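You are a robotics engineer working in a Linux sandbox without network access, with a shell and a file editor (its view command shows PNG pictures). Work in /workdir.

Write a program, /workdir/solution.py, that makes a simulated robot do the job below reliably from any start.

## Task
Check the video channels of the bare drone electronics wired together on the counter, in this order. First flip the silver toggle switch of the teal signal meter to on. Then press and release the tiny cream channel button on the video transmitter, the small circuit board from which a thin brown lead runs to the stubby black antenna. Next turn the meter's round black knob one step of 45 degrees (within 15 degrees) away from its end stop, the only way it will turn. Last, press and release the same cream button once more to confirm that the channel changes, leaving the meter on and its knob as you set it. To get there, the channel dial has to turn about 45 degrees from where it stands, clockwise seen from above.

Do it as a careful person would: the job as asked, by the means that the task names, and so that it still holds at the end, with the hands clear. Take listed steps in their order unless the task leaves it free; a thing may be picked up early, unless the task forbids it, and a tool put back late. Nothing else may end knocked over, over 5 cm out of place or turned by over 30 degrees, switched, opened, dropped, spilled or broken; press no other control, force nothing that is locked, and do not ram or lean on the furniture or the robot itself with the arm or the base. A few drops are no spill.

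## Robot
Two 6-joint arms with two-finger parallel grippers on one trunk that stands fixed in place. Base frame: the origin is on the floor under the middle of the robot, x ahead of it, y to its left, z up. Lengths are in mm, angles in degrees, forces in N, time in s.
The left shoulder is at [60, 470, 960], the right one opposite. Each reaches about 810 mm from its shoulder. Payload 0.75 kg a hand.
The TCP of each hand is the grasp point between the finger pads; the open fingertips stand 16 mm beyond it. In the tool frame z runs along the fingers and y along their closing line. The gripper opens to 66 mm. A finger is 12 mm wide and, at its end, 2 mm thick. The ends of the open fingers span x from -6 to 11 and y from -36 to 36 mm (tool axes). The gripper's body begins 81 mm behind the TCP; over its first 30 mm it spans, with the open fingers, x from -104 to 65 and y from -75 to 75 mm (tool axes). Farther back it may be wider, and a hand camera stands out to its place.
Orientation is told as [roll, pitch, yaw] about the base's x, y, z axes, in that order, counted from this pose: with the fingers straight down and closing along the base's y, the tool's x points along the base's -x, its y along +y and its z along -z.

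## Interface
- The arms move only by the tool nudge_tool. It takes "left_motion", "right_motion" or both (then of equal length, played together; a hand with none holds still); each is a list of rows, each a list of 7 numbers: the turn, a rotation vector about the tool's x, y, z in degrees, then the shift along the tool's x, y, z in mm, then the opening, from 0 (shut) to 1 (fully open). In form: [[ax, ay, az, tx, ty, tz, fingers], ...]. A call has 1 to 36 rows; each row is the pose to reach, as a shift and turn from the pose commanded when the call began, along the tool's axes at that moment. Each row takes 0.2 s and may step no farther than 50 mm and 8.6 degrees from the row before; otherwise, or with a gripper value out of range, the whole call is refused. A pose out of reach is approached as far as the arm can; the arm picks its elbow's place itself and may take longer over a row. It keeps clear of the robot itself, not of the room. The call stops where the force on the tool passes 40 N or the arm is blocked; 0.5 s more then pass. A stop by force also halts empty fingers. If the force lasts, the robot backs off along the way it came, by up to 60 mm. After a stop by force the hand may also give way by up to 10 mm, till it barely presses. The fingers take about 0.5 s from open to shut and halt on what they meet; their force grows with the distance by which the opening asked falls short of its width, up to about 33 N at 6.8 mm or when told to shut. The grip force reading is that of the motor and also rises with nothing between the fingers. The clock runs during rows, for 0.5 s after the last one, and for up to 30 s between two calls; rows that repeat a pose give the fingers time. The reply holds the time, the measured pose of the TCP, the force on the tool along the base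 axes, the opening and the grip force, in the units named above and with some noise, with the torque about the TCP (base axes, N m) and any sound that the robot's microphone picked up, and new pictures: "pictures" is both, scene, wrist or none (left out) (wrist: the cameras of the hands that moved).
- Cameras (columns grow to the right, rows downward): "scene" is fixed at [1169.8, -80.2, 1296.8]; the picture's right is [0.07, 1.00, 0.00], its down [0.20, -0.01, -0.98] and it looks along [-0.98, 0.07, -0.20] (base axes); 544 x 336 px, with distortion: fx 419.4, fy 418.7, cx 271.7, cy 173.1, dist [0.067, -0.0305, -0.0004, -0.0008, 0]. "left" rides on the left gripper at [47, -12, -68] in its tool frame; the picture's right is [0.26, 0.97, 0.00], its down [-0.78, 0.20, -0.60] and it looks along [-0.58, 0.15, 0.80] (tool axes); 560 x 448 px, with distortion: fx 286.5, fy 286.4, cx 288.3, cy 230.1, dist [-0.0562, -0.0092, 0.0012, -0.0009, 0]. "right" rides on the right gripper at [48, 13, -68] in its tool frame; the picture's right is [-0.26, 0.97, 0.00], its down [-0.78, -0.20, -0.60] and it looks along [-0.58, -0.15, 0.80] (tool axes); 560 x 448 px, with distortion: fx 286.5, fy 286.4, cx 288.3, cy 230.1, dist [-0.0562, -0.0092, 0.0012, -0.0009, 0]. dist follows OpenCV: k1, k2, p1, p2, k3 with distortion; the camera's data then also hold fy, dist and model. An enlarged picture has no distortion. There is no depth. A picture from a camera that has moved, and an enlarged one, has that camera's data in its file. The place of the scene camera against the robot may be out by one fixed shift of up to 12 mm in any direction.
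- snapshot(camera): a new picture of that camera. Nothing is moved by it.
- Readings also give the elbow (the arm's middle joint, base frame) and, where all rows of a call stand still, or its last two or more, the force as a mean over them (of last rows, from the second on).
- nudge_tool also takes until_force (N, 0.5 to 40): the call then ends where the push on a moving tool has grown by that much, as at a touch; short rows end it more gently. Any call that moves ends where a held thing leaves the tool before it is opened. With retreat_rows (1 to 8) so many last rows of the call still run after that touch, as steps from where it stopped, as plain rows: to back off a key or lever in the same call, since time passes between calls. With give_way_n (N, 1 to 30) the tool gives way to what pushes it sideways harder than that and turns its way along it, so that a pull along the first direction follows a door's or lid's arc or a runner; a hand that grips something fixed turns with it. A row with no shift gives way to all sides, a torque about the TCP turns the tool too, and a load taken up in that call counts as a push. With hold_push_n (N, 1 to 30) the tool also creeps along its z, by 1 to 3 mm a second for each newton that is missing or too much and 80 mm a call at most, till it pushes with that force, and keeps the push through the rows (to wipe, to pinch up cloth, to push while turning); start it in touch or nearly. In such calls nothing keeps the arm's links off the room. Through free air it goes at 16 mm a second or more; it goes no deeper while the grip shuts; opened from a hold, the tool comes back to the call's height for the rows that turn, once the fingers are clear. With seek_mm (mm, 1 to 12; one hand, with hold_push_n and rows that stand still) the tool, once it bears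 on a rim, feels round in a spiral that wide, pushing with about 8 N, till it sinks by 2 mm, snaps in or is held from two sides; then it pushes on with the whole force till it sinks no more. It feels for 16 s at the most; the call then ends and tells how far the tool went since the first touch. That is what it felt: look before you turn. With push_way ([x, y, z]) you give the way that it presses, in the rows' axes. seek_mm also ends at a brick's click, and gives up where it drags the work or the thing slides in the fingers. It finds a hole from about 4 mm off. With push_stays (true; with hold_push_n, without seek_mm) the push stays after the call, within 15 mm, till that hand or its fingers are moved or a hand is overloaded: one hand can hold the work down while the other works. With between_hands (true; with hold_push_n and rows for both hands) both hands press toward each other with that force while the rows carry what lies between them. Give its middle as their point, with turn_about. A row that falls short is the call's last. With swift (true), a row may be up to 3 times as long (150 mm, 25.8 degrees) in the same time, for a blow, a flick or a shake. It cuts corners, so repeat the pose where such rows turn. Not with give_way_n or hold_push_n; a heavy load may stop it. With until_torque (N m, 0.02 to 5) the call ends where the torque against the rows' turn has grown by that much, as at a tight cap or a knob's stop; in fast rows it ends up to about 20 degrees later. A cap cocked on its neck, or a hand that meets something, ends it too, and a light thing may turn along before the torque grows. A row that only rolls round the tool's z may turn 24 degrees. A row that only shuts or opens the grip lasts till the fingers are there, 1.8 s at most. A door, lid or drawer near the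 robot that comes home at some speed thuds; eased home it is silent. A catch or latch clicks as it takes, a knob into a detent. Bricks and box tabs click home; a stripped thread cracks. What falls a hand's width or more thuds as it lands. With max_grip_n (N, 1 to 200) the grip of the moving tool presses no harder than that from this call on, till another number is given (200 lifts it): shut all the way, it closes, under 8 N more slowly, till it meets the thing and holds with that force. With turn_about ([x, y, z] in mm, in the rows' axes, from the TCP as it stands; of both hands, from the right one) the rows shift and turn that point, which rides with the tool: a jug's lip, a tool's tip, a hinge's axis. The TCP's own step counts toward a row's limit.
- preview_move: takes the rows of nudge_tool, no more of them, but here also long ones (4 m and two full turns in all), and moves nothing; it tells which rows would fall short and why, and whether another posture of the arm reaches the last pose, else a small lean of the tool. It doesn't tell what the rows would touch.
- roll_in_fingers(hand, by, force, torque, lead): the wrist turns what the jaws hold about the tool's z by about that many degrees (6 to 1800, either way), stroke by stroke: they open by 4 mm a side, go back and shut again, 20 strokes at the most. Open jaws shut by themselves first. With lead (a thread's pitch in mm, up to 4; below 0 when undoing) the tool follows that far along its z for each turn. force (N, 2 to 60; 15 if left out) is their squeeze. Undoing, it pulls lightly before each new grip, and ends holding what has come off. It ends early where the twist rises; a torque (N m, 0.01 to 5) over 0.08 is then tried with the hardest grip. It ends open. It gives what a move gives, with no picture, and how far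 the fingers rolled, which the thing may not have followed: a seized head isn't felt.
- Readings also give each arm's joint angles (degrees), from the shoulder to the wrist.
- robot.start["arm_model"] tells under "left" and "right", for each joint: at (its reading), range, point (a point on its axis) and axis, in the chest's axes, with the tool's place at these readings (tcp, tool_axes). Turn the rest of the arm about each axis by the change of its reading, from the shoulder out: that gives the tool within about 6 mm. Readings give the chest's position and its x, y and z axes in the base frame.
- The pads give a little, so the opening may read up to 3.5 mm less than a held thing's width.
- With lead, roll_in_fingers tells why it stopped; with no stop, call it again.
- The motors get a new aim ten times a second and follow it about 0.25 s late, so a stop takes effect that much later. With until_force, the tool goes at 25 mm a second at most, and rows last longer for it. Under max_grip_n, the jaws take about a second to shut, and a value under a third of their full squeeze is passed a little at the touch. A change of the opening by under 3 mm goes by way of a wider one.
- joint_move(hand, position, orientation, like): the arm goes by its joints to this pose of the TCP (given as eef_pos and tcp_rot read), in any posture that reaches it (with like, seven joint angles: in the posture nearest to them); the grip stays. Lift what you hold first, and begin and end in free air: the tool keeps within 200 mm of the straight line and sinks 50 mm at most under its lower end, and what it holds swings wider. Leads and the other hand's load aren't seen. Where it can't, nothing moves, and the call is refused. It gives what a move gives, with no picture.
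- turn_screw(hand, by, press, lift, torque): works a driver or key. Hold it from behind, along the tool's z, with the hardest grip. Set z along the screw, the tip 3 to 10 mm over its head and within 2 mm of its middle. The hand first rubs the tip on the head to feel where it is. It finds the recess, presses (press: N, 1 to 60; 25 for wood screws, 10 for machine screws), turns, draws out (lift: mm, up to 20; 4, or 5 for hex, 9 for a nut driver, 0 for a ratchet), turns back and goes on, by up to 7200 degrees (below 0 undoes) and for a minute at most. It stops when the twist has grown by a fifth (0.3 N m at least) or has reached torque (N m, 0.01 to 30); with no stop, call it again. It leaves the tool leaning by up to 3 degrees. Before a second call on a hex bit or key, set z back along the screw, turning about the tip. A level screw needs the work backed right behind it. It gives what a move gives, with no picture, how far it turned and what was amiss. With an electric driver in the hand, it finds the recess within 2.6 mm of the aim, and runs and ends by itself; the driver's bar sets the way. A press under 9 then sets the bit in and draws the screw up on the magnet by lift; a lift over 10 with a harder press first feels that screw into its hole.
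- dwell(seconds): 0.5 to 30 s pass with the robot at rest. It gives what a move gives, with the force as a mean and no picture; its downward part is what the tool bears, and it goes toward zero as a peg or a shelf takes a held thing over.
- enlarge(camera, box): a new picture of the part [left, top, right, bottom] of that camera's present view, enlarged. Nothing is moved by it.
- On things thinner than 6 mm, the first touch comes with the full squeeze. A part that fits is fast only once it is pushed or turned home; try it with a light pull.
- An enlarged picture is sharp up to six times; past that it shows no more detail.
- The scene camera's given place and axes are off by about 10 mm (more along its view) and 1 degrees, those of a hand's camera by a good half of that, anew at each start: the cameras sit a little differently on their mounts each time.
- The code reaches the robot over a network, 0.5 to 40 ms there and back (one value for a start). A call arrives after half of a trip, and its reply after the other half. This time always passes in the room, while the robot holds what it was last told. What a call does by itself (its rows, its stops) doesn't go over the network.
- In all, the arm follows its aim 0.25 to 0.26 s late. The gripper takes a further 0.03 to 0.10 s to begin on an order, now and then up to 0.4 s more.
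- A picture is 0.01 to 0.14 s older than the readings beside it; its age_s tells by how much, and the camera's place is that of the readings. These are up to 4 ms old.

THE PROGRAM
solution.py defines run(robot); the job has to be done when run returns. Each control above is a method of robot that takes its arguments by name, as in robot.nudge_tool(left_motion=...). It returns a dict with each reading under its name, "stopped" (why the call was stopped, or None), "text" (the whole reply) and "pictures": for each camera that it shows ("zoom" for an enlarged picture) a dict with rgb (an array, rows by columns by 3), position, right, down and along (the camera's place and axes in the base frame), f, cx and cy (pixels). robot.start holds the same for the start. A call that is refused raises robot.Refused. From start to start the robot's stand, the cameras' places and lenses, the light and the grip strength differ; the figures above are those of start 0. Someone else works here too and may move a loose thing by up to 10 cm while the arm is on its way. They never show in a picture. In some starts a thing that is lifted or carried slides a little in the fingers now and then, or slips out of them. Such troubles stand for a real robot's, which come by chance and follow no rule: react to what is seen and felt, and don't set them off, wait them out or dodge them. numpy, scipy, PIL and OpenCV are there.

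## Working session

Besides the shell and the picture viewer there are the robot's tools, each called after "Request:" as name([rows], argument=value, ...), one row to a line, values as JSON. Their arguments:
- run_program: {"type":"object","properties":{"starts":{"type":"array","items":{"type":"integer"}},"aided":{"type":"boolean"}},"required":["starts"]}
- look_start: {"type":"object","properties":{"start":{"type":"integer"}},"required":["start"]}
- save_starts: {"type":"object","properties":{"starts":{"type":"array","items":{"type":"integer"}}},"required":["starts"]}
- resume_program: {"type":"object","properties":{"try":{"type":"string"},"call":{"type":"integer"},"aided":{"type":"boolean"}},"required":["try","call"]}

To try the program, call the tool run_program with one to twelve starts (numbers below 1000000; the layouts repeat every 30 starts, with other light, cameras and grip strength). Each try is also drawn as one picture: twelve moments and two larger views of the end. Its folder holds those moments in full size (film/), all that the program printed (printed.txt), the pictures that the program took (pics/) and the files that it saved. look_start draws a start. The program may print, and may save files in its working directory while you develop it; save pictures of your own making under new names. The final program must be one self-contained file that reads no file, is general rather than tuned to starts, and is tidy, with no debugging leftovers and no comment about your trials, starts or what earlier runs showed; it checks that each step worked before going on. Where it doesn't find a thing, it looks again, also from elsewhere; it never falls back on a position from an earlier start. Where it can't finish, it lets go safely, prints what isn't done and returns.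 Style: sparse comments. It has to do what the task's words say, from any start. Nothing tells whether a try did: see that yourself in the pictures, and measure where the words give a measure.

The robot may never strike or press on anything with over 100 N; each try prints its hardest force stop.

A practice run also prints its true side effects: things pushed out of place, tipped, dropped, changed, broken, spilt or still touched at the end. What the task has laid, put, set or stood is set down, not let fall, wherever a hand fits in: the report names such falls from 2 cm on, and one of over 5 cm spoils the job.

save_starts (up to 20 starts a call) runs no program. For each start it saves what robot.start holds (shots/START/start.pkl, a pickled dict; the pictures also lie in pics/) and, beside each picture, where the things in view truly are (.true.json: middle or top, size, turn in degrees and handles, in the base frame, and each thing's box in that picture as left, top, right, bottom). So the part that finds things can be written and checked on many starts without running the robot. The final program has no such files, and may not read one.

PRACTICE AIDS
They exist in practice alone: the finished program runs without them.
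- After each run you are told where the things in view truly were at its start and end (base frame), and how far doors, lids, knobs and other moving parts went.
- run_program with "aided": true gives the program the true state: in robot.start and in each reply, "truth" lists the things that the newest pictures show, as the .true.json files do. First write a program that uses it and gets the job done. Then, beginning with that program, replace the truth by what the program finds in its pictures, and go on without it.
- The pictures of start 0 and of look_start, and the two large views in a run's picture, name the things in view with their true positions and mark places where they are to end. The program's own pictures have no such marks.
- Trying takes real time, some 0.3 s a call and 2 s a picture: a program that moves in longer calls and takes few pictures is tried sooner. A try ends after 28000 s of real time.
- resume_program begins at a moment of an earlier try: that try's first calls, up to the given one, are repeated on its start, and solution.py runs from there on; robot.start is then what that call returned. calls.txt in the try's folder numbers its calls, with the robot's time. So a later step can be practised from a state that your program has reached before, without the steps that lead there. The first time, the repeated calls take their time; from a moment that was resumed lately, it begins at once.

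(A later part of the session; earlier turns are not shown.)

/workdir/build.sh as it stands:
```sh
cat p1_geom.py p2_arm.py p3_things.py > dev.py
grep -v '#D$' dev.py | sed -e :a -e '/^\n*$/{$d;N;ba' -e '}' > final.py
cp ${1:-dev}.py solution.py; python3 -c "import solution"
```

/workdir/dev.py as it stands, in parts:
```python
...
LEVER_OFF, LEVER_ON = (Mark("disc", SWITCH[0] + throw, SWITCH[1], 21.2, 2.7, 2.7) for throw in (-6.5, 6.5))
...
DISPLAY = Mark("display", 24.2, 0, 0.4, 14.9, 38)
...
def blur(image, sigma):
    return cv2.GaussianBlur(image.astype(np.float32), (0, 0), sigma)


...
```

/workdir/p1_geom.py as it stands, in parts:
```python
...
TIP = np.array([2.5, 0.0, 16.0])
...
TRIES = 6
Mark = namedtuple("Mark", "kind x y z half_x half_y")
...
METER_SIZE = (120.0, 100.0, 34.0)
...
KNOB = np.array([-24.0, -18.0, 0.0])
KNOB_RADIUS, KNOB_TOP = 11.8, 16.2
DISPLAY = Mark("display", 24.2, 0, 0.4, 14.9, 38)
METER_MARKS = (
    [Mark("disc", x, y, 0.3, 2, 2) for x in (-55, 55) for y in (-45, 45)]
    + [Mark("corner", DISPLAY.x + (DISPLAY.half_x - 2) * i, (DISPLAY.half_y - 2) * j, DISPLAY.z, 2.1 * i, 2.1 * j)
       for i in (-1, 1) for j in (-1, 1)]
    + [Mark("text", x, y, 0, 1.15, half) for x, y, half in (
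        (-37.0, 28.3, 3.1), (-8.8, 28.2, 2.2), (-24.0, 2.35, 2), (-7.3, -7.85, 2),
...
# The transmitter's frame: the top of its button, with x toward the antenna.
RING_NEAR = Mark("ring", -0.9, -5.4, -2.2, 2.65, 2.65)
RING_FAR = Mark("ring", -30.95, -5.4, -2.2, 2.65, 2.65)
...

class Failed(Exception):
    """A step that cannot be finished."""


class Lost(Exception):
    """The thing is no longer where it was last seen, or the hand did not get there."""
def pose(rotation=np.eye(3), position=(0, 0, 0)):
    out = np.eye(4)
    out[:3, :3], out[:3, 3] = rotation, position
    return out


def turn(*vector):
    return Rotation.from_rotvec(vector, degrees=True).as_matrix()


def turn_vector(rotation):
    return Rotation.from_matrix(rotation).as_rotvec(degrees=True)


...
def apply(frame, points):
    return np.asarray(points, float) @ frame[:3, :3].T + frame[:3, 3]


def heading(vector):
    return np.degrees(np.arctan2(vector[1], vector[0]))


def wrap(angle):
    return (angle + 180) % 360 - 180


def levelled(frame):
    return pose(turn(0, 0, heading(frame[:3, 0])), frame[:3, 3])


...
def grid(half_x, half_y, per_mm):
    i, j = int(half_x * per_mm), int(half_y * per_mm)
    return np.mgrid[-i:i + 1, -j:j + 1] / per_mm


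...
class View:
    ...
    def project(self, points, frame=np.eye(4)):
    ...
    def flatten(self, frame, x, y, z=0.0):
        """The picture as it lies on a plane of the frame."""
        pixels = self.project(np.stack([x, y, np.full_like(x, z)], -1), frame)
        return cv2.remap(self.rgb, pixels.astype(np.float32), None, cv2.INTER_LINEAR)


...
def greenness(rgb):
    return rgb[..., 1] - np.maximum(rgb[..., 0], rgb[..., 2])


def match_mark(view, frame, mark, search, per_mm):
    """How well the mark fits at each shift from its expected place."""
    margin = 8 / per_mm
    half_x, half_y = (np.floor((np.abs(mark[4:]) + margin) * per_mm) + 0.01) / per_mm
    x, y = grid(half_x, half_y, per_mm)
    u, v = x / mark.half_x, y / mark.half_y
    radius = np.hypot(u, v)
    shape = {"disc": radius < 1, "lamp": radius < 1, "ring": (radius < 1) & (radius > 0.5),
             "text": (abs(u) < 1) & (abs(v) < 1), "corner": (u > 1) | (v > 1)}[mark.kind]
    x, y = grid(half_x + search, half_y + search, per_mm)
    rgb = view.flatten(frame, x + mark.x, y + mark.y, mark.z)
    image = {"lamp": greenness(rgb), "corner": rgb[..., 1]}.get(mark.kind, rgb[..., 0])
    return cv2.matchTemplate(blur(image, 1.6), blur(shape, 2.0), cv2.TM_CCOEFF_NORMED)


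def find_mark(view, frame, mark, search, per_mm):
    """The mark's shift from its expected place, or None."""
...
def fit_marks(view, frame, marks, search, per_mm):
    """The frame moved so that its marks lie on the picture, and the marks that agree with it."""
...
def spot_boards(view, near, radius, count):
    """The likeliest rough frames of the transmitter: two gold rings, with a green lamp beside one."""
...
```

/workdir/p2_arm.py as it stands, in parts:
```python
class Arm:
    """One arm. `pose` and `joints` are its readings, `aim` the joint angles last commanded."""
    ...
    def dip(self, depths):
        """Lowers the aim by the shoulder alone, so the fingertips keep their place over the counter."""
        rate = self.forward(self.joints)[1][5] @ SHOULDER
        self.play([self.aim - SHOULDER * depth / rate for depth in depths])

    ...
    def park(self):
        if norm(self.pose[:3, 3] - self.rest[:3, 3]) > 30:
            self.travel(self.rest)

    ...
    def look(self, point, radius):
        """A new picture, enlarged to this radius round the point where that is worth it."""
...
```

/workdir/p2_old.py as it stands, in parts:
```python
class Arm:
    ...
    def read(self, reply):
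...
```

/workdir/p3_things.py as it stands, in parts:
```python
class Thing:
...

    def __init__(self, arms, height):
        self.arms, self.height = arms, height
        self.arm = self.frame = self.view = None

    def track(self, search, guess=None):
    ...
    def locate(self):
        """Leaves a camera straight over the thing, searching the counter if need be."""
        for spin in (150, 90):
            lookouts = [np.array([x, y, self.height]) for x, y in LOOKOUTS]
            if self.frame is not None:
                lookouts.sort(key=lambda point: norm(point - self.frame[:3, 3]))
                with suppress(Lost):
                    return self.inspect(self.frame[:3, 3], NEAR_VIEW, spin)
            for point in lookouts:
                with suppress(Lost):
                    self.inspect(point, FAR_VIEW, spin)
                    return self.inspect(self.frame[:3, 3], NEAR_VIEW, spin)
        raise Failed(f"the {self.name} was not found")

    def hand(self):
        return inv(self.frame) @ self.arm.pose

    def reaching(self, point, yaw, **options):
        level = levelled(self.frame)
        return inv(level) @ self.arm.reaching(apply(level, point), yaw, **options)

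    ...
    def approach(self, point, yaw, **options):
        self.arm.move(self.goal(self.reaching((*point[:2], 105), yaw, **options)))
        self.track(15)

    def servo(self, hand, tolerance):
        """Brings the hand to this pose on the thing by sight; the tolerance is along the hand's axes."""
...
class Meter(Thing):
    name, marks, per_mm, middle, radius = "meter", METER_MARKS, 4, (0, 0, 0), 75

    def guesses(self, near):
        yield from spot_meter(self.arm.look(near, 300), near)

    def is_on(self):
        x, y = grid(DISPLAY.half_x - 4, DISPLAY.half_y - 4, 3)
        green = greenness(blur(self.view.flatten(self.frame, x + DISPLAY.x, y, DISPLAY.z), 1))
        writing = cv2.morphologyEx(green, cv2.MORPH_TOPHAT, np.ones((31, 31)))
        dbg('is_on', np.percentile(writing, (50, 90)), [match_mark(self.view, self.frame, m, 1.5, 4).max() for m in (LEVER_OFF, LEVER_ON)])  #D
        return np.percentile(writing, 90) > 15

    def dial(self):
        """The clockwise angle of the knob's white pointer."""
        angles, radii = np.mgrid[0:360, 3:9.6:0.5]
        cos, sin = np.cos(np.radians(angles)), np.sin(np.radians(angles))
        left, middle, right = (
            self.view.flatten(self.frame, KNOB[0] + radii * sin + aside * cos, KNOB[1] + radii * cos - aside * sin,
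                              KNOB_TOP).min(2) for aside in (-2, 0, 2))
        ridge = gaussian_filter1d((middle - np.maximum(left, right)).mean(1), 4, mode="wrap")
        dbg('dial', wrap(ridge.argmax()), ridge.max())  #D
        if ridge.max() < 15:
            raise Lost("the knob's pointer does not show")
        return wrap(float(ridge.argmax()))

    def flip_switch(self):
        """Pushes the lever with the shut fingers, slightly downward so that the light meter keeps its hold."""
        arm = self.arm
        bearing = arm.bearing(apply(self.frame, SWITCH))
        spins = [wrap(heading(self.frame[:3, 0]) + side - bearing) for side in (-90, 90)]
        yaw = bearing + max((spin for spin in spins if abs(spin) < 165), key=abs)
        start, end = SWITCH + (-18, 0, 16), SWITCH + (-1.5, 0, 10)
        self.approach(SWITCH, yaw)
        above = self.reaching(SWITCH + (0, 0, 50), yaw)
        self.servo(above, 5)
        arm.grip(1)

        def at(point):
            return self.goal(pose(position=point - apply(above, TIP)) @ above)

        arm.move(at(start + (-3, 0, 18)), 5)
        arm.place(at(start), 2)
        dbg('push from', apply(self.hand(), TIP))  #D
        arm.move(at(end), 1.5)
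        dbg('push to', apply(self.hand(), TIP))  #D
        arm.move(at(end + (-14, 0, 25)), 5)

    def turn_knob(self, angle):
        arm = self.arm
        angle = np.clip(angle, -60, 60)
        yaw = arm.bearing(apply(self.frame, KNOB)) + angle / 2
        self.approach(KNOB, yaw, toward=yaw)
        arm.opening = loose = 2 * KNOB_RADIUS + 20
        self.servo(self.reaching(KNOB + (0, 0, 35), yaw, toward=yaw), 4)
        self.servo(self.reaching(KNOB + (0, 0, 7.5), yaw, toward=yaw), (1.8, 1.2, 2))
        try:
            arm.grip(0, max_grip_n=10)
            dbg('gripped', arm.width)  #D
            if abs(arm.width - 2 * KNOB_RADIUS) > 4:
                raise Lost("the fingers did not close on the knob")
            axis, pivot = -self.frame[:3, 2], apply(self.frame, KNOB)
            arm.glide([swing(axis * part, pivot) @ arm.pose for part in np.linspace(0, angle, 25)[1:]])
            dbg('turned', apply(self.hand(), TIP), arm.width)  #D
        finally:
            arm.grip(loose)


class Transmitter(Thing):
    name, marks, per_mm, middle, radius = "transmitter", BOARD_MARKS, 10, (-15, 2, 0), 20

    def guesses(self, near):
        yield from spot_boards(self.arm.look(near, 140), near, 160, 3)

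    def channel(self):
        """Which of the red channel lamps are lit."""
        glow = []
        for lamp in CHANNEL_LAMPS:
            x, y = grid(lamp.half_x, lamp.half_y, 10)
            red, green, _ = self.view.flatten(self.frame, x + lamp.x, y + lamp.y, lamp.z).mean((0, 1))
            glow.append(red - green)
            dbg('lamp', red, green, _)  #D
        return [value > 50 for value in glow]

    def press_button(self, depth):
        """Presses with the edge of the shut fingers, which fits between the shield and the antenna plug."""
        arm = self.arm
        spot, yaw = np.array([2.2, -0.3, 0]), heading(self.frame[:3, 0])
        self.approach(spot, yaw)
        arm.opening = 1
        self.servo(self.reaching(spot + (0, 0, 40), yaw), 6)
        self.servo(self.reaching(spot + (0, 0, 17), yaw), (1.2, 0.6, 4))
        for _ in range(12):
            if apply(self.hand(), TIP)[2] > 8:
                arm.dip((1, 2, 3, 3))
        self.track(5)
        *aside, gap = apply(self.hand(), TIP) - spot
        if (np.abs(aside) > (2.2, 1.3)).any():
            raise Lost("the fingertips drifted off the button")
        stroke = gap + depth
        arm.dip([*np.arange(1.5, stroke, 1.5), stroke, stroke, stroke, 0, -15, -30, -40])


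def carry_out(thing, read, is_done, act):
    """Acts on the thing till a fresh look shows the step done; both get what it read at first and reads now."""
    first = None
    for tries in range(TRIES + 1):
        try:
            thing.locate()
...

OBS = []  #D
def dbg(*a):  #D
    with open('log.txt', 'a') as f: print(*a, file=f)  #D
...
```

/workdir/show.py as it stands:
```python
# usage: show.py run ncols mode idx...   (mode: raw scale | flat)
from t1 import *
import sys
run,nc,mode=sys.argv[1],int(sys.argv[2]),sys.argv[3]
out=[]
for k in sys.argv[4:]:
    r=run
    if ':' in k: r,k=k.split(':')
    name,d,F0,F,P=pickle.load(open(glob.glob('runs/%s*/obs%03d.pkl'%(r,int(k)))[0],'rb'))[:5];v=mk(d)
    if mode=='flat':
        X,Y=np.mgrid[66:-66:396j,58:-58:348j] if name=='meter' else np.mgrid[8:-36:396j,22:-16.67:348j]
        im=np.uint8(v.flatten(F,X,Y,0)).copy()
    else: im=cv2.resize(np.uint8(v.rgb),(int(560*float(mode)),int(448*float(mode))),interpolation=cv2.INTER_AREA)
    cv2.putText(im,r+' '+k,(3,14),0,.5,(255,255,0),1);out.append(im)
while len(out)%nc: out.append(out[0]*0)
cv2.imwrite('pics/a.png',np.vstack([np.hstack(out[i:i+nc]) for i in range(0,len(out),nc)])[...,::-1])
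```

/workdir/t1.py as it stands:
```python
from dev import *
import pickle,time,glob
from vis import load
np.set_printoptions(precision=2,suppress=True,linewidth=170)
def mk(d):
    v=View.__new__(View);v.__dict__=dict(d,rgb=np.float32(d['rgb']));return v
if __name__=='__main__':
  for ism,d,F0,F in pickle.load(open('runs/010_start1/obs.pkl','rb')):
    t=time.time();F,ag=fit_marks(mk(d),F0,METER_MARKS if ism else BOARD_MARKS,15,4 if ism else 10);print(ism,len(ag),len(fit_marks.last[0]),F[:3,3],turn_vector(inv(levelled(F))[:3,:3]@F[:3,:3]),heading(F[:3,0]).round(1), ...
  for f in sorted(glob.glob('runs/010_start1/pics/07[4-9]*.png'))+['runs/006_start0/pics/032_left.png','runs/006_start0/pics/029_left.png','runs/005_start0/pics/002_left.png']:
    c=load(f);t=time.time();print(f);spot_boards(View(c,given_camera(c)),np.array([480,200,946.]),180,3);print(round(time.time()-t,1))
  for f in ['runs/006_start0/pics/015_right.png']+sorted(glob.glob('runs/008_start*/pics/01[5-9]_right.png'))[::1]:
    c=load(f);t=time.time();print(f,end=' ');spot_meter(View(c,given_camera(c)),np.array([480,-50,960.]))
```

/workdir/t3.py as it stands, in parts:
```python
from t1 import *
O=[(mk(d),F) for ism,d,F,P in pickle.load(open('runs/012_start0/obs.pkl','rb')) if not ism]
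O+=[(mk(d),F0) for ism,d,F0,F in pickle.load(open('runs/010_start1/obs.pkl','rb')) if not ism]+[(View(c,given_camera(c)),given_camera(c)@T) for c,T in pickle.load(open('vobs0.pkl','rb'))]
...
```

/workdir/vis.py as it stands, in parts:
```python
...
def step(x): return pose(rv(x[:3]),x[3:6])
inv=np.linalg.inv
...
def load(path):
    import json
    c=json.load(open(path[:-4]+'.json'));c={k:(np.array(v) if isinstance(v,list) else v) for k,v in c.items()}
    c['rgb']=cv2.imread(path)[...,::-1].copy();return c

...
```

View /workdir/pics/a.png

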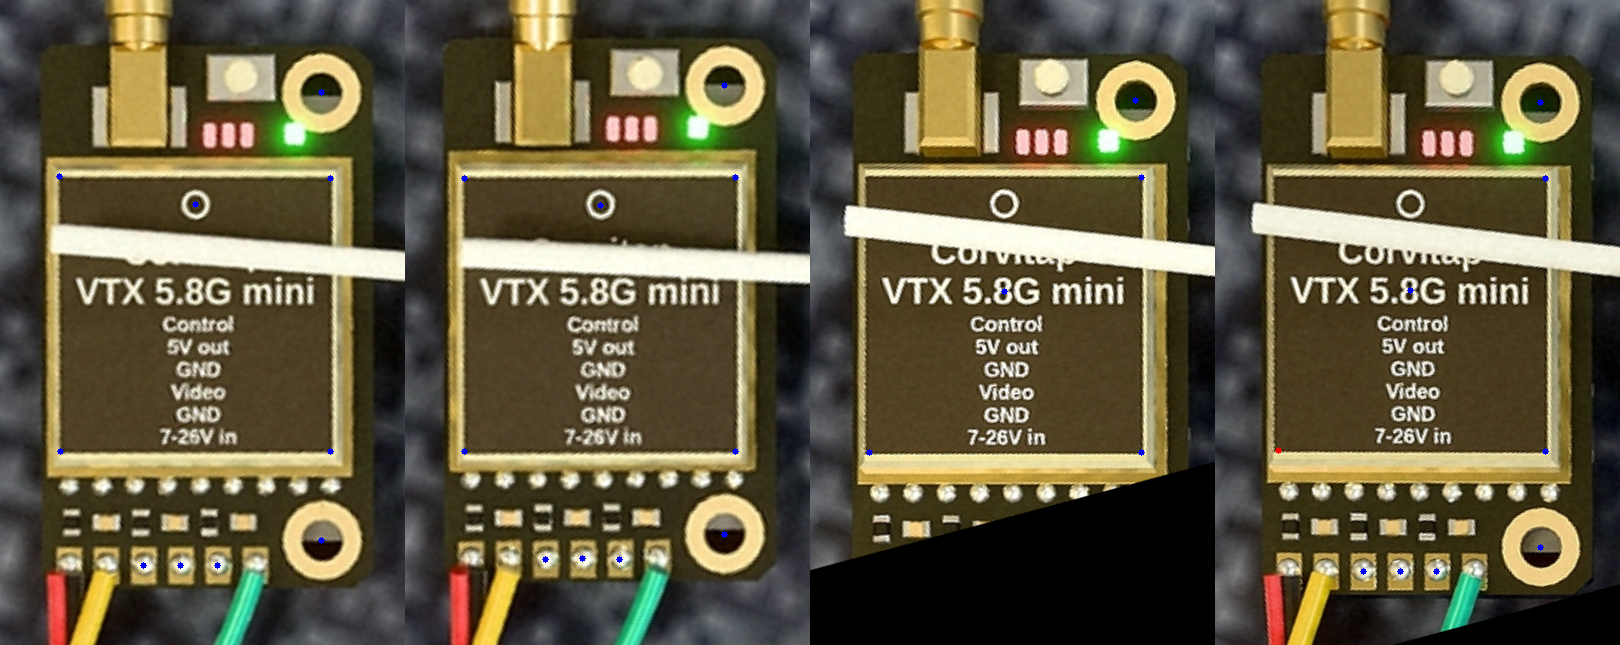

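```bash
cd /workdir && python3 - <<'EOF'
s=open('p1_geom.py').read()
a=s.index('RING_NEAR = ');b=s.index('class Failed')
s=s[:a]+'''RING_NEAR = Mark("ring", -0.95, -5.42, -2.2, 2.65, 2.65)
RING_FAR = Mark("ring", -30.95, -5.42, -2.2, 2.65, 2.65)
POWER_LAMP = Mark("halo", -3.65, -3.6, -2.0, 1.3, 1.3)
CHANNEL_LAMPS = [(-3.75, y, -2.0) for y in (2.2, 0.9, -0.35, -1.6)]
BARE_BOARD = (-4.1, -7.3, -2.2)
BOARD_MARKS = (
    [RING_NEAR, RING_FAR, POWER_LAMP, Mark("bar", -0.35, -0.05, -0.8, 1.5, 2.2), Mark("ring", -8.6, 3.0, 0.2, 1, 1),
     Mark("bar", -14.45, 3.0, 0.2, 0.85, 7.9)]
    + [Mark("bar", x, 2.85, 0.2, 0.47, half) for x, half in ((-18.1, 2.05), (-21.1, 1.8), (-22.6, 1.45))]
    + [Mark("bar", -32.65, y, -2.1, 1.25, 0.85) for y in (1.6, 4.1, 6.6)]
    + [Mark("corner", -16 + 7.9 * i, 3 + 7.85 * j, 0.2, 1.25 * i, 1.25 * j) for i in (-1, 1) for j in (-1, 1)])


'''+s[b:]
s=s.replace('"text"','"bar"').replace('margin = 8 / per_mm','margin = 5 / per_mm')
a=s.index('    shape = {"disc"');b=s.index('    x, y = grid(half_x + search')
s=s[:a]+'''    shapes = {"disc": radius < 1, "bar": (abs(u) < 1) & (abs(v) < 1), "corner": (u > 1) | (v > 1)}
    shape = shapes.get(mark.kind, (radius < 1) & (radius > 0.5))
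'''+s[b:]
s=s.replace('{"lamp": greenness(rgb)','{"halo": greenness(rgb)')
open('p1_geom.py','w').write(s)
EOF
sh build.sh; cat > t6.py <<'EOF'
from t1 import *
import sys
def allobs(name,pat='runs/0*'):
    for f in sorted(glob.glob(pat+'/obs[0-9]*.pkl')):
        o=pickle.load(open(f,'rb'))
        if o[0]==name: yield f[5:8]+f[f.index('start')+5:].replace('/obs',':')[:-4],mk(o[1]),o[2]
if __name__=='__main__':
  name=sys.argv[1];MK,per=(METER_MARKS,4) if name=='meter' else (BOARD_MARKS,10)
  O=[('012',mk(d),F) for ism,d,F,P in pickle.load(open('runs/012_start0/obs.pkl','rb')) if ism==(name=='meter')]+[('010',mk(d),F0) for ism,d,F0,F in pickle.load(open('runs/010_start1/obs.pkl','rb')) if ism==(name=='meter')]+list(allobs(name))
  S={m:[] for m in MK};C={m:[] for m in MK}
  for n,v,F in O:
    F,ag=fit_marks(v,F,MK,18,per);print(n,len(ag),turn_vector(F[:3,:3]@inv(levelled(F))[:3,:3])[:2].round(1),end=' | ')
    for m in ag:
        s=find_mark(v,F,m,5/per,per)
        if s is not None:S[m].append(s[:2]);C[m].append(match_mark(v,F,m,5/per,per).max())
  print()
  for m in MK: print(m.kind,m[1:3],len(S[m]),'of',len(O),np.mean(S[m],0) if S[m] else '',np.std(S[m],0) if S[m] else '',np.median(C[m]).round(2) if C[m] else '')
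EOF
python3 t6.py transmitter; python3 t6.py meter
```

```text
012 14 [ 2.2 -3.3] | 012 14 [ 2.  -3.6] | 012 14 [ 1.8 -3. ] | 012 12 [ 1.3 -2.5] | 012 13 [ 1.3 -3.4] | 012 14 [ 1.6 -4.7] | 012 14 [ 2.3 -4.5] | 012 15 [ 1.9 -4.5] | 012 13 [ 1.6 -4.4] | 012 13 [ 1.5 -4.6] | 012 14 [ 1.6 -4.4] | 010 14 [-0.9  1.5] | 010 13 [-1.5  0.1] | 0130:013 13 [ 2.  -3.5] | 0130:014 13 [ 1.2 -4.4] | 0130:015 13 [ 1.3 -4.4] | 0130:016 13 [ 1.5 -4.5] | 0130:017 13 [ 1.5 -4.4] | 0130:018 13 [ 1.5 -4.5] | 0130:019 13 [ 1.6 -4.4] | 0130:020 12 [ 1.5 -4.8] | 0130:021 12 [ 1.8 -4.4] | 0130:022 13 [ 1.4 -4.3] | 0170:006 0 [-3.2  6.6] | 0170:007 0 [ 14.3 -13.5] | 0170:008 0 [-0.7 -6.1] | 0170:009 14 [ 1.6 -3.4] | 0170:010 14 [ 2.2 -3.3] | 0170:011 9 [ 0.5 -4.7] | 0170:012 13 [ 2.2 -3.6] | 0170:018 14 [ 2.2 -3.4] | 0170:019 10 [ 0.5 -5. ] | 0170:020 14 [ 2.3 -3.5] | 
ring (-0.95, -5.42) 30 of 33 [0.05 0.01] [0.03 0.05] 0.9
ring (-30.95, -5.42) 28 of 33 [-0.05  0.02] [0.03 0.03] 0.98
halo (-3.65, -3.6) 19 of 33 [-0.17  0.08] [0.04 0.04] 0.7
bar (-0.35, -0.05) 16 of 33 [ 0.04 -0.06] [0.04 0.07] 0.9
ring (-8.6, 3.0) 14 of 33 [-0.01 -0.01] [0.04 0.01] 0.95
bar (-14.45, 3.0) 20 of 33 [ 0.03 -0.01] [0.02 0.02] 0.65
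bar (-18.1, 2.85) 30 of 33 [-0.02 -0.01] [0.01 0.01] 0.84
bar (-21.1, 2.85) 30 of 33 [-0.03 -0.01] [0.01 0.01] 0.93
bar (-22.6, 2.85) 30 of 33 [ 0.01 -0.  ] [0.02 0.01] 0.93
bar (-32.65, 1.6) 28 of 33 [-0.    0.02] [0.02 0.01] 0.96
bar (-32.65, 4.1) 28 of 33 [-0.01 -0.01] [0.02 0.02] 0.97
bar (-32.65, 6.6) 28 of 33 [-0.01 -0.01] [0.02 0.02] 0.97
corner (-23.9, -4.85) 30 of 33 [0.04 0.02] [0.02 0.03] 0.99
corner (-23.9, 10.85) 20 of 33 [ 0.05 -0.05] [0.04 0.05] 0.98
corner (-8.1, -4.85) 30 of 33 [0.01 0.02] [0.01 0.02] 0.99
corner (-8.1, 10.85) 12 of 33 [-0.02 -0.02] [0.03 0.01] 0.98
012 15 [0.2 0.7] | 012 15 [0.3 0.8] | 012 14 [0.1 0.6] | 012 14 [0.4 0.9] | 012 10 [0.6 1.2] | 012 7 [0.7 1. ] | 012 12 [0.9 1. ] | 012 14 [0.4 0.8] | 010 15 [1.5 1.5] | 010 5 [1.6 1.7] | 010 7 [1.8 1.8] | 010 7 [1.8 1.9] | 010 7 [2.3 1.6] | 010 15 [1.5 1.6] | 0130:001 15 [0.2 0.8] | 0130:002 13 [0.3 1.2] | 0130:003 13 [0.5 1.1] | 0130:004 12 [0.4 1. ] | 0130:005 10 [0.4 1.1] | 0130:006 11 [0.4 1.1] | 0130:007 10 [0.4 1.1] | 0130:008 10 [0.5 1.2] | 0130:009 8 [0.3 1.1] | 0130:010 9 [0.8 1.3] | 0130:011 13 [0.4 1. ] | 0130:012 15 [0.1 0.8] | 0130:023 15 [0.2 0.8] | 0130:024 9 [0.5 1.1] | 0130:025 10 [0.7 0.9] | 0130:026 8 [0.9 1.1] | 0130:027 6 [0.7 0.9] | 0140:001 15 [0.1 0.8] | 0140:002 14 [0.3 1.1] | 0140:003 12 [0.4 1.1] | 0140:004 11 [0.5 1.1] | 0140:005 10 [0.5 1.2] | 0140:006 11 [0.4 1.2] | 0140:007 9 [0.3 1.3] | 0140:008 12 [0.3 1.1] | 0140:009 15 [0.4 0.9] | 0150:001 15 [0.1 0.8] | 0150:002 4 [2.1 1. ] | 0150:003 4 [-1.3  0.7] | 0158:001 15 [-1.3 -0.8] | 0158:002 7 [-2.2  0.2] | 0158:003 7 [ 0.  -0.7] | 0158:004 6 [-1.4 -0.4] | 0158:005 4 [-1.3 -0.6] | 0170:001 15 [0.1 0.9] | 0170:002 15 [0.1 0.8] | 0170:003 15 [0.2 1. ] | 0170:004 12 [0.3 1.1] | 0170:005 15 [0.1 0.8] | 0170:013 15 [0.1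 0.8] | 0170:014 13 [0.6 0.8] | 0170:015 11 [0.6 1.1] | 0170:016 9 [0.6 1.1] | 0170:017 15 [0.1 0.8] | 0170:021 15 [0.  0.9] | 
disc (-55, -45) 35 of 59 [0.13 0.  ] [0.14 0.09] 0.96
disc (-55, 45) 47 of 59 [-0.03 -0.03] [0.07 0.06] 0.96
disc (55, -45) 6 of 59 [-0.03  0.31] [0.1  0.11] 0.9
disc (55, 45) 57 of 59 [-0.09  0.05] [0.12 0.17] 0.94
corner (11.299999999999999, -36) 48 of 59 [ 0.07 -0.14] [0.2 0.1] 0.98
corner (11.299999999999999, 36) 45 of 59 [-0.01 -0.05] [0.21 0.14] 0.98
corner (37.1, -36) 36 of 59 [ 0.02 -0.1 ] [0.1  0.11] 0.99
corner (37.1, 36) 44 of 59 [ 0.09 -0.12] [0.18 0.23] 0.97
bar (-37.0, 28.3) 42 of 59 [0.   0.05] [0.09 0.13] 0.96
bar (-8.8, 28.2) 58 of 59 [-0.02  0.02] [0.07 0.09] 0.97
bar (-24.0, 2.35) 50 of 59 [-0.02  0.05] [0.05 0.07] 0.96
bar (-7.3, -7.85) 46 of 59 [0.01 0.02] [0.07 0.07] 0.97
bar (-7.3, -28.15) 47 of 59 [-0.01  0.05] [0.05 0.06] 0.96
bar (-24.0, -38.3) 29 of 59 [ 0.02 -0.01] [0.04 0.04] 0.96
bar (-44.25, -17.75) 42 of 59 [0.02 0.02] [0.04 0.05] 0.95
bar (48.2, 0.15) 33 of 59 [-0.02  0.02] [0.17 0.1 ] 0.81
```

```bash
cd /workdir && cat > t7.py <<'EOF'
from t1 import *
O=[(mk(d),T@pose(turn(0,0,.25),(-.3,-.05,.25))) for d,T in pickle.load(open('vobs3.pkl','rb'))]
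for m in BOARD_MARKS:
    obs=[(v,T,v.project(m[1:4]+s,T)) for v,T in O for s in [find_mark(v,T,m,.6,10)] if s is not None]
    r=least_squares(lambda p:np.concatenate([v.project(p,T)-u for v,T,u in obs]),m[1:4],loss='soft_l1',f_scale=.3)
    print(m.kind,m[1:4],r.x,len(obs),np.std(r.fun).round(2))
EOF
python3 t7.py
```

```text
ring (-0.95, -5.42, -2.2) [-0.92 -5.37 -2.23] 11 0.14
ring (-30.95, -5.42, -2.2) [-31.01  -5.38  -2.14] 11 0.13
halo (-3.65, -3.6, -2.0) [-3.85 -3.47 -2.1 ] 11 0.13
bar (-0.35, -0.05, -0.8) [-0.01  0.01 -1.42] 11 0.3
ring (-8.6, 3.0, 0.2) [-8.6   2.99  0.2 ] 5 0.13
bar (-14.45, 3.0, 0.2) [-14.42   2.98   0.23] 7 0.08
bar (-18.1, 2.85, 0.2) [-18.11   2.84   0.22] 11 0.11
bar (-21.1, 2.85, 0.2) [-21.12   2.83   0.23] 11 0.12
bar (-22.6, 2.85, 0.2) [-22.58   2.84   0.23] 11 0.11
bar (-32.65, 1.6, -2.1) [-32.65   1.64  -2.14] 11 0.13
bar (-32.65, 4.1, -2.1) [-32.65   4.12  -2.14] 11 0.11
bar (-32.65, 6.6, -2.1) [-32.66   6.6   -2.12] 11 0.2
corner (-23.9, -4.85, 0.2) [-23.84  -4.8    0.08] 11 0.25
corner (-23.9, 10.85, 0.2) [-23.78  10.76   0.2 ] 11 0.84
corner (-8.1, -4.85, 0.2) [-8.07 -4.8   0.05] 11 0.21
corner (-8.1, 10.85, 0.2) [-8.13 10.78  0.04] 5 0.46
```

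```bash
cd /workdir && python3 - <<'EOF'
s=open('p1_geom.py').read()
s=s.replace('-0.95, -5.42','-0.92, -5.38').replace('-30.95, -5.42','-31.0, -5.38').replace('"halo", -3.65, -3.6, -2.0','"halo", -3.83, -3.5, -2.1').replace('-0.35, -0.05, -0.8','0, 0, -1.4')
s=s.replace('-16 + 7.9 * i, 3 + 7.85 * j, 0.2','-15.97 + 7.88 * i, 3 + 7.8 * j, 0.1')
s=s.replace('''RING_NEAR = Mark''','''BUTTON_HEIGHT = 6.0
RING_NEAR = Mark''').replace('''KNOB_RADIUS, KNOB_TOP = 11.8, 16.2''','''KNOB_RADIUS, KNOB_TOP, KNOB_STEP = 11.8, 16.2, 45''')
open('p1_geom.py','w').write(s)
s=open('p3_things.py').read()
s=s.replace('''    def __init__(self, arms, height):
        self.arms, self.height = arms, height
''','''    def __init__(self, arms):
        self.arms = arms
''').replace('[x, y, self.height]','[x, y, self.likely_height()]')
s=s.replace('''(0, 0, 0), 75

''','''(0, 0, 0), 75
    dial_goal = None

    def likely_height(self):
        return self.arms[0].shoulder[2]

''')
s=s.replace('''    def flip_switch(self):''','''    def turn_to_go(self):
        if self.dial_goal is None:
            self.dial_goal = self.dial() + KNOB_STEP
        return wrap(self.dial_goal - self.dial())

    def is_stepped(self):
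        return abs(self.turn_to_go()) < 8

    def flip_switch(self):''')
s=s.replace('''    def turn_knob(self, angle):
        arm = self.arm
        angle = np.clip(angle, -60, 60)
''','''    def turn_knob(self):
        arm = self.arm
        angle = np.clip(self.turn_to_go(), -60, 60)
''')
a=s.index('class Transmitter');b=s.index('OBS = []')
s=s[:a]+'''class Transmitter(Thing):
    name, marks, per_mm, middle, radius = "transmitter", BOARD_MARKS, 10, (-15, 2, 0), 20

    def __init__(self, meter):
        super().__init__(meter.arms)
        self.meter = meter
        self.lit = None
        self.strokes = self.confirmed = 0

    def likely_height(self):
        return self.meter.frame[2, 3] - METER_SIZE[2] + BUTTON_HEIGHT

    def guesses(self, near):
        yield from spot_boards(self.arm.look(near, 140), near, 160, 3)

    def redness(self, point):
        x, y = grid(0.4, 0.3, 10)
        return self.view.flatten(self.frame, x + point[0], y + point[1], point[2])[..., 0].mean()

    def presses(self):
        """How many presses the channel lamps have confirmed."""
        glows = [self.redness(point) for point in CHANNEL_LAMPS]
        threshold = (max(*glows, self.redness(POWER_LAMP[1:4])) + self.redness(BARE_BOARD)) / 2
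        lit = [glow > threshold for glow in glows]
        dbg('lamps', sum(lit), np.array(glows), self.redness(POWER_LAMP[1:4]), self.redness(BARE_BOARD), 'strokes', self.strokes)  #D
        if self.strokes and lit != self.lit:
            self.confirmed, self.strokes = self.confirmed + 1, 0
        self.lit = lit
        return self.confirmed

    def press_button(self):
        """Presses with the edge of the shut fingers, which fits between the shield and the antenna plug."""
        arm = self.arm
        spot, yaw = np.array([2.2, -0.3, 0]), heading(self.frame[:3, 0])
        self.approach(spot + (-30, 0, 0), yaw)
        self.servo(self.reaching(spot + (-8, 0, 40), yaw), 6)
        arm.opening = 1
        self.servo(self.reaching(spot + (0, 0, 17), yaw), (1.2, 0.6, 4))
        for _ in range(12):
            if apply(self.hand(), TIP)[2] > 8:
                arm.dip((1, 2, 3, 3))
        self.track(5)
        *aside, gap = apply(self.hand(), TIP) - spot
        if (np.abs(aside) > (2.2, 1.3)).any():
            raise Lost("the fingertips drifted off the button")
        stroke = gap + 7 + 3 * self.strokes
        self.strokes += 1
        arm.dip([*np.arange(1.5, stroke, 1.5), stroke, stroke, stroke, 0, -15, -30, -40])


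def carry_out(thing, is_done, act):
    """Acts on the thing till a fresh look shows the step done."""
    for tries_left in range(TRIES, -1, -1):
        try:
            thing.locate()
            if is_done():
                return
            if tries_left:
                act()
        except Lost as trouble:
            print(f"Looking again: {trouble}.")
            dbg('LOST', trouble)  #D
    raise Failed(f"the {thing.name} does not show it after {TRIES} tries")


def run(robot):
    arms = [Arm(robot, side) for side in ("right", "left")]
    meter = Meter(arms)
    transmitter = Transmitter(meter)
    steps = [
        ("switch the meter on", meter, meter.is_on, meter.flip_switch),
        ("press the channel button", transmitter, lambda: transmitter.presses() >= 1, transmitter.press_button),
        ("turn the knob one step", meter, meter.is_stepped, meter.turn_knob),
        ("press the button again", transmitter, lambda: transmitter.presses() >= 2, transmitter.press_button),
        ("leave the meter on", meter, meter.is_on, meter.flip_switch),
    ]
    try:
        while steps:
            carry_out(*steps[0][1:])
            steps.pop(0)
        dbg('final dial', meter.dial())  #D
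    except (Failed, robot.Refused) as trouble:
        print(f"Stopped: {trouble}. Not done: {'; '.join(step[0] for step in steps)}.")
    finally:
        for arm in arms:
            try:
                arm.park()
            except (Lost, robot.Refused) as trouble:
                print(f"The {arm.side} hand is not clear: {trouble}.")


'''+s[b:]
open('p3_things.py','w').write(s)
EOF
sh build.sh
```

```text
(no output)
```

Request:
run_program(starts=[8])

```text
start 8: the program ran to its end; ended at 322 s after 118 calls; force stops 0; side effects: none; picture: runs/018_start8/film.png
truly, at the start (base frame, mm): channel dial middle [496.0, -38.0, 985.0], turned to -0.0 degrees (shut 0.0, open 180.0); third drone motor bell middle [450.0, 358.0, 950.0], turned to -0.0 degrees (shut 0.0, open 360.0); black battery lead middle [512.0, 456.0, 949.0]; battery pack middle [511.0, 505.0, 949.0], turned -87.0 degrees; red battery lead middle [518.0, 456.0, 949.0]; balance plug middle [509.0, 435.0, 942.0], turned -134.0 degrees; battery plug middle [518.0, 427.0, 943.0], turned 78.0 degrees; drone power socket middle [519.0, 421.0, 943.0], turned 78.0 degrees; motor leads middle [486.0, 331.0, 945.0]; black power lead middle [515.0, 386.0, 942.0]; speed controller board middle [524.0, 357.0, 946.0], turned -86.0 degrees; flight stack case lid middle [596.0, 425.0, 974.0], turned to -0.0 degrees (shut 0.0, open 170.0); flight stack case middle [604.0, 432.0, 973.0], turned -51.0 degrees; flight controller board middle [541.0, 280.0, 944.0], turned -84.0 degrees; first drone motor bell middle [594.0, 366.0, 947.0], turned to -0.0 degrees (shut 0.0, open 360.0); second drone motor bell middle [593.0, 318.0, 947.0], turned to 0.0 degrees (shut 0.0, open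 360.0)
truly, at the end (base frame, mm): meter power switch middle [501.0, 9.0, 987.0], turned to 18.0 degrees (shut -18.0, open 18.0); channel dial middle [494.0, -37.0, 985.0], turned to 42.6 degrees (shut 0.0, open 180.0); third drone motor bell middle [450.0, 358.0, 950.0], turned to 0.0 degrees (shut 0.0, open 360.0); battery pack middle [511.0, 505.0, 949.0], turned -87.0 degrees; flight stack case lid middle [596.0, 425.0, 974.0], turned to -0.0 degrees (shut 0.0, open 170.0); flight stack case middle [604.0, 432.0, 973.0], turned -51.0 degrees; flight controller board middle [541.0, 281.0, 944.0], turned -82.0 degrees; second drone motor bell middle [593.0, 318.0, 947.0], turned to -0.0 degrees (shut 0.0, open 360.0); radio receiver middle [535.0, 225.0, 942.0], turned -89.0 degrees; video transmitter board middle [556.0, 195.0, 943.0], turned 115.0 degrees
truly, parts that move: channel dial turns from 0 (shut) to 180 (open) degrees: -0 at the start, -0 to 42.6 on the way, 42.6 at the end; third drone motor bell turns from 0 (shut) to 360 (open) degrees: -0 at the start, -0 to -0 on the way, 0 at the end; flight stack case lid turns from 0 (shut) to 170 (open) degrees: -0 at the start, -0 to -0 on the way, -0 at the end; first drone motor bell turns from 0 (shut) to 360 (open) degrees: -0 at the start, -0 to -0 on the way, 0 at the end; second drone motor bell turns from 0 (shut) to 360 (open) degrees: 0 at the start, 0 to 0 on the way, -0 at the end; meter power switch turns from -18 (shut) to 18 (open) degrees: -18 at the start, -18 to 18 on the way, 18 at the end; throttle stick turns from -26 (shut) to 26 (open) degrees: -26 at the start, -26 to -26 on the way, -26 at the end; throttle stick gimbal turns from -26 (shut) to 26 (open) degrees: -0 at the start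, -0 to -0 on the way, -0 at the end
```

```bash
cd /workdir && grep -v 'place\|spot_' runs/018*/log.txt; grep -c place runs/018*/log.txt
```

```text
mount [ 48.55  14.26 -69.  ] [-0.05 -0.06 -0.29] 0.19899914425094217 146
see 1 meter right t 18.1 n 14 [522.46 -23.27 969.47] [-1.67 -0.61] 0.6 tip [-72.95 -12.78 160.95]
see 2 meter right t 21.6 n 15 [521.4  -22.71 969.95] [-1.4  -0.81] 0.7 tip [-19.28 -22.44 118.1 ]
is_on [1.29 2.06] [np.float32(0.9835207), np.float32(0.071689785)]
see 3 meter right t 24.3 n 14 [522.17 -22.73 970.84] [-1.24 -0.4 ] 0.5 tip [-23.19  28.41 101.48]
see 4 meter right t 28.4 n 13 [521.55 -22.   971.39] [-1.33 -0.33] 0.7 tip [-23.74  27.84  51.9 ]
push from [-42.02  27.97  15.28]
   !! 39.9 ['heard: click']
push to [-24.73  29.56  11.31]
see 5 meter right t 48.5 n 15 [521.68 -22.32 969.65] [-1.5  -0.74] 0.1 tip [-23.17 -23.65 124.17]
is_on [ 8.15 19.98] [np.float32(0.12593777), np.float32(0.98084193)]
see 6 transmitter right t 51.0 n 0 [602.67  18.98 941.65] [0. 0.] -92.0 tip [  50.71 -148.96  179.35]
see 7 transmitter right t 51.0 n 0 [550.84   8.77 955.07] [2.02 5.99] 86.9 tip [-35.71 113.92 155.83]
see 8 transmitter right t 51.0 n 0 [610.73  10.53 939.71] [-0.69  2.13] -152.8 tip [164.95 -40.69 174.8 ]
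mount [ 49.93 -15.48 -69.76] [ 0.2  -0.1  -0.69] 0.21428320817633495 153
see 9 transmitter left t 79.3 n 15 [554.6  167.73 946.06] [-2.68  0.91] -71.7 tip [-19.83 -69.6  171.47]
see 10 transmitter left t 84.0 n 15 [555.79 171.54 947.22] [-2.93  0.26] -71.5 tip [  3.9   -8.76 122.99]
lamps 3 [221.04 227.54 228.38  85.83] 216.89114 63.178276 strokes 0
see 11 transmitter left t 93.7 n 14 [557.29 170.45 949.57] [-2.93 -0.35] -71.3 tip [-31.6    2.02 101.13]
see 12 transmitter left t 98.7 n 14 [557.62 173.62 948.09] [-3.14 -0.04] -71.0 tip [-5.99  1.66 38.92]
see 13 transmitter left t 119.4 n 13 [557.63 174.89 947.64] [-3.13 -0.17] -70.9 tip [ 2.03 -0.08 16.43]
see 14 transmitter left t 127.6 n 13 [557.77 175.34 947.22] [-2.99 -0.02] -70.8 tip [ 1.7  -0.97  5.6 ]
   !! 131.3 ['heard: click']
see 15 transmitter left t 143.5 n 15 [555.9  171.32 947.77] [-3.09  0.59] -71.4 tip [ -2.35  -5.38 124.77]
lamps 4 [204.43 208.21 209.64 205.53] 198.48077 56.68215 strokes 1
see 16 meter right t 159.2 n 15 [521.38 -22.09 969.66] [-1.38 -0.74] 0.2 tip [-21.45 -25.61 119.13]
dial 0 137.33665
dial 0 137.33665
dial 0 137.33665
see 17 meter right t 168.1 n 8 [522.78 -18.69 970.95] [-0.75 -0.78] 0.3 tip [-25.03 -18.79  99.49]
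see 18 meter right t 172.6 n 9 [522.18 -17.89 971.34] [-0.72 -0.54] 0.4 tip [-24.2  -18.37  32.11]
see 19 meter right t 181.4 n 7 [521.02 -18.38 972.4 ] [-0.63  0.07] 0.8 tip [-23.98 -17.2    6.51]
gripped 23.4
turned [-24.92 -18.21   4.29] 23.4
see 20 meter right t 201.5 n 15 [520.02 -22.65 969.5 ] [-1.44 -0.68] -1.9 tip [-23.67 -22.91 123.1 ]
dial 44 137.31912
see 21 transmitter left t 214.8 n 15 [555.74 171.47 947.39] [-3.1   0.66] -71.5 tip [  1.65  -6.48 123.2 ]
lamps 4 [210.27 214.12 215.77 214.92] 203.22195 56.537666 strokes 0
see 22 transmitter left t 224.4 n 14 [557.79 170.33 949.93] [-2.96  0.03] -71.3 tip [-31.16   0.57  98.65]
see 23 transmitter left t 229.2 n 14 [557.73 173.05 947.92] [-3.1   0.15] -71.1 tip [-6.33 -0.17 42.36]
see 24 transmitter left t 267.9 n 13 [557.9  174.29 947.74] [-3.12  0.06] -71.0 tip [ 2.3  -0.01 21.21]
see 25 transmitter left t 274.1 n 13 [557.82 174.51 947.65] [-3.08  0.12] -71.0 tip [ 2.02  0.12 16.2 ]
see 26 transmitter left t 283.6 n 13 [557.91 175.15 947.3 ] [-3.03  0.21] -70.9 tip [ 1.7  -0.45  5.92]
   !! 287.3 ['heard: click, click']
see 27 transmitter left t 299.5 n 16 [556.88 172.37 947.92] [-3.07  0.35] -71.4 tip [ -1.42  -6.43 122.16]
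lamps 1 [209.06  78.22  60.91  57.38] 205.54356 57.352524 strokes 1
see 28 meter right t 315.3 n 15 [519.98 -22.58 969.88] [-1.37 -0.74] -1.9 tip [-21.24 -24.34 117.62]
is_on [ 6.64 17.45] [np.float32(0.07362819), np.float32(0.98275477)]
dial 44 138.51137
final dial 44.0
27
```

```bash
cd /workdir && python3 show.py 018 4 flat 5 16 20 28 14 15 26 27; grep -n '' runs/018*/calls.txt | sed -n '95,112p' | cut -c1-150; sed -n '/see 23/,/see 26/p' runs/018*/log.txt
```

```text
95:95 256.1 s nudge_tool
96:96 262.0 s nudge_tool
97:97 267.9 s nudge_tool
98:98 267.9 s enlarge
99:99 274.1 s nudge_tool
100:100 274.1 s enlarge
101:101 275.6 s nudge_tool
102:102 277.0 s nudge_tool
103:103 278.3 s nudge_tool
104:104 279.6 s nudge_tool
105:105 280.9 s nudge_tool
106:106 282.3 s nudge_tool
107:107 283.6 s nudge_tool
108:108 283.6 s enlarge
109:109 287.3 s nudge_tool
110:110 290.6 s nudge_tool
111:111 298.4 s nudge_tool
112:112 299.5 s nudge_tool
see 23 transmitter left t 229.2 n 14 [557.73 173.05 947.92] [-3.1   0.15] -71.1 tip [-6.33 -0.17 42.36]
   place [  3.07   3.13 -26.4 ] [ 0.71  1.71 -0.09] [-0.16 -1.06  0.39  0.38 -0.43 -0.2 ]
   place [-0.76  1.27  1.45] [ 0.11 -0.02 -0.16] [-0.12 -1.29  0.68  0.34 -0.48 -0.25]
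   place [ 0.94 -0.6   0.58] [-0.27 -0.45  0.1 ] [-0.12 -1.21  0.48  0.33 -0.42 -0.2 ]
   place [0.26 0.51 0.23] [-0.27 -0.14  0.14] [-0.11 -1.24  0.5   0.4  -0.42 -0.13]
   place [ 0.18 -0.67 -0.72] [-0.21 -0.33  0.08] [-0.13 -1.18  0.45  0.4  -0.47 -0.12]
   place [ 0.77 -0.08  3.45] [-0.11 -0.3  -0.02] [-0.11 -1.24  0.24  0.37 -0.25 -0.1 ]
   place [ 1.73 -1.49  3.8 ] [-0.37 -0.48  0.1 ] [-0.13 -1.17 -0.27  0.4   0.05 -0.06]
see 24 transmitter left t 267.9 n 13 [557.9  174.29 947.74] [-3.12  0.06] -71.0 tip [ 2.3  -0.01 21.21]
   place [-0.97  0.78 -4.04] [-0.03 -0.04  0.03] [-0.12 -1.13  0.07  0.43 -0.22 -0.11]
   place [0.33 0.23 0.87] [-0.19 -0.19  0.05] [-0.12 -1.18  0.08  0.46 -0.21 -0.08]
see 25 transmitter left t 274.1 n 13 [557.82 174.51 947.65] [-3.08  0.12] -71.0 tip [ 2.02  0.12 16.2 ]
see 26 transmitter left t 283.6 n 13 [557.91 175.15 947.3 ] [-3.03  0.21] -70.9 tip [ 1.7  -0.45  5.92]
```

View /workdir/pics/a.png

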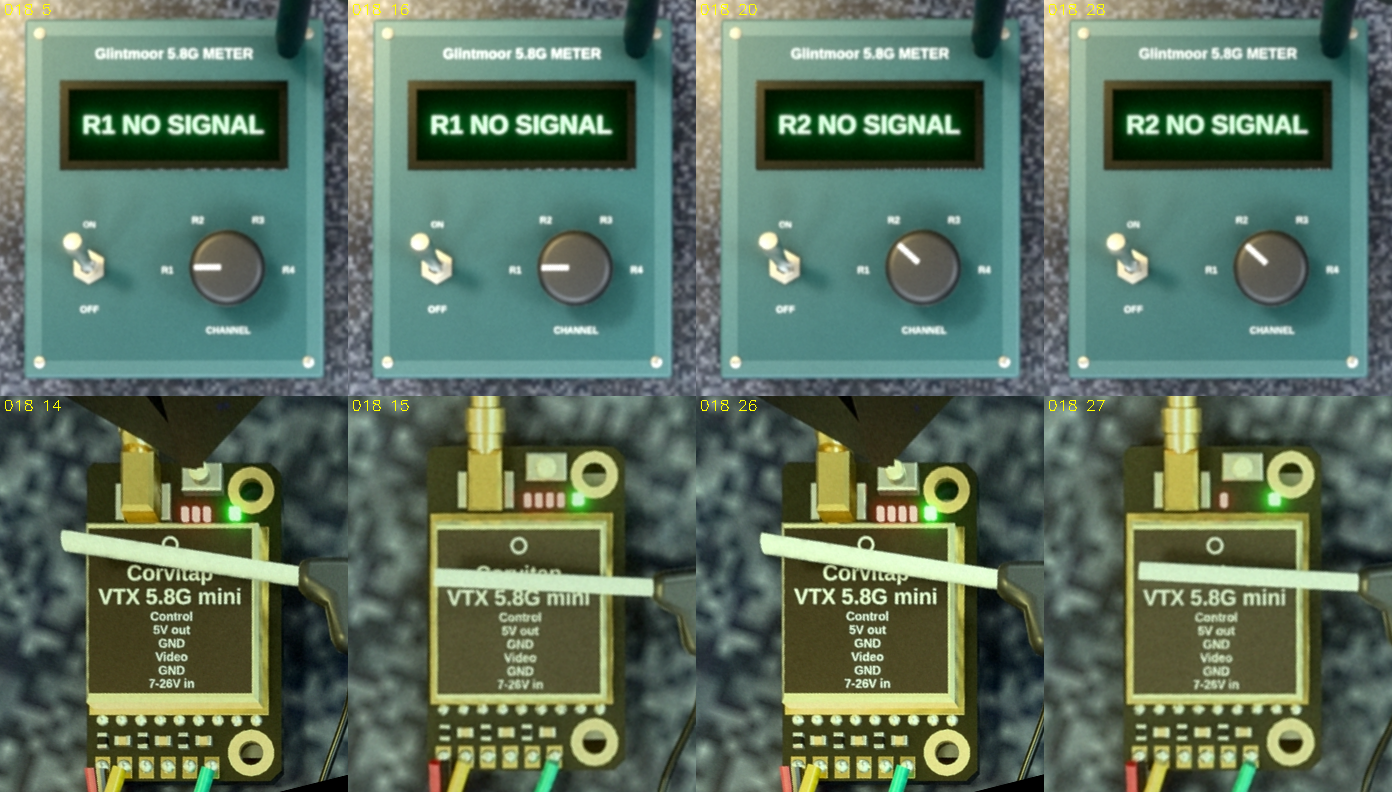

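```bash
cd /workdir && python3 - <<'EOF'
s=open('p3_things.py').read()
a=s.index('    def is_on(');b=s.index('    def dial(')
s=s[:a]+'''    def is_on(self):
        """Whether the lever stands at ON and the display shows writing."""
        off, on = (match_mark(self.view, self.frame, mark, 1.5, self.per_mm).max() for mark in (LEVER_OFF, LEVER_ON))
        x, y = grid(DISPLAY.half_x - 4, DISPLAY.half_y - 4, 3)
        green = blur(self.view.flatten(self.frame, x + DISPLAY.x, y, DISPLAY.z)[..., 1], 1)
        writing = np.percentile(cv2.morphologyEx(green, cv2.MORPH_TOPHAT, np.ones((31, 31))), 92)
        dbg('is_on', writing, off, on)  #D
        return on > off and writing > 40

'''+s[b:]
open('p3_things.py','w').write(s)
EOF
sh build.sh; cat > exp.py <<'EOF'
def run(robot):
    d=np.array([t for t in robot.start['truth'] if t['name']=='channel dial'][0]['pivot'])
    arms = [Arm(robot, side) for side in ("right", "left")]
    M=Meter(arms);M.frame=pose(position=d+[24,18,0]);B=Transmitter(M);B.frame=pose(turn(0,0,-72),d+[62,216,-28]);B.locate()
    arm=B.arm;spot, yaw = np.array([2.2, -0.3, 0]), heading(B.frame[:3, 0])
    B.approach(spot + (-30, 0, 0), yaw)
    B.servo(B.reaching(spot + (-8, 0, 40), yaw), 6)
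    arm.opening = 1
    heard=lambda:arm.reply['text'].count('click')
    def where(): return apply(B.hand(),TIP)-spot
    for k in range(8):
        B.servo(B.reaching(spot + (0, 0, 17), yaw), (1.4, 0.8, 4))
        for _ in range(12):
            if where()[2] > 8: arm.dip((1, 2, 3, 3))
        B.track(5);a=where();F=B.frame.copy();B.presses();n0=sum(B.lit);q0=arm.joints
        stroke=a[2]+(7,4)[k%2]
        arm.dip([*np.arange(1.5, stroke, 1.5), stroke]);c1=heard();B.track(5);b=where();F1=B.frame.copy();q1=arm.joints;lag=(arm.aim-arm.sag-arm.joints)[1]
        arm.dip(-stroke+np.array([0,-15,-30,-40]));c2=heard();B.track(8);B.presses()
        dbg('PRESS',(7,4)[k%2],'clicks',c1,c2,'lamps',n0,sum(B.lit),'before',a,'down',b,'tilt',turn_vector(F[:3,:3].T@F1[:3,:3]).round(1),'moved',(inv(F)@F1)[:3,3].round(1),'dq',(q1-q0).round(1),'lag %.2f'%lag)
    arm.park()
EOF
cat dev.py exp.py > solution.py
```

```text
(no output)
```

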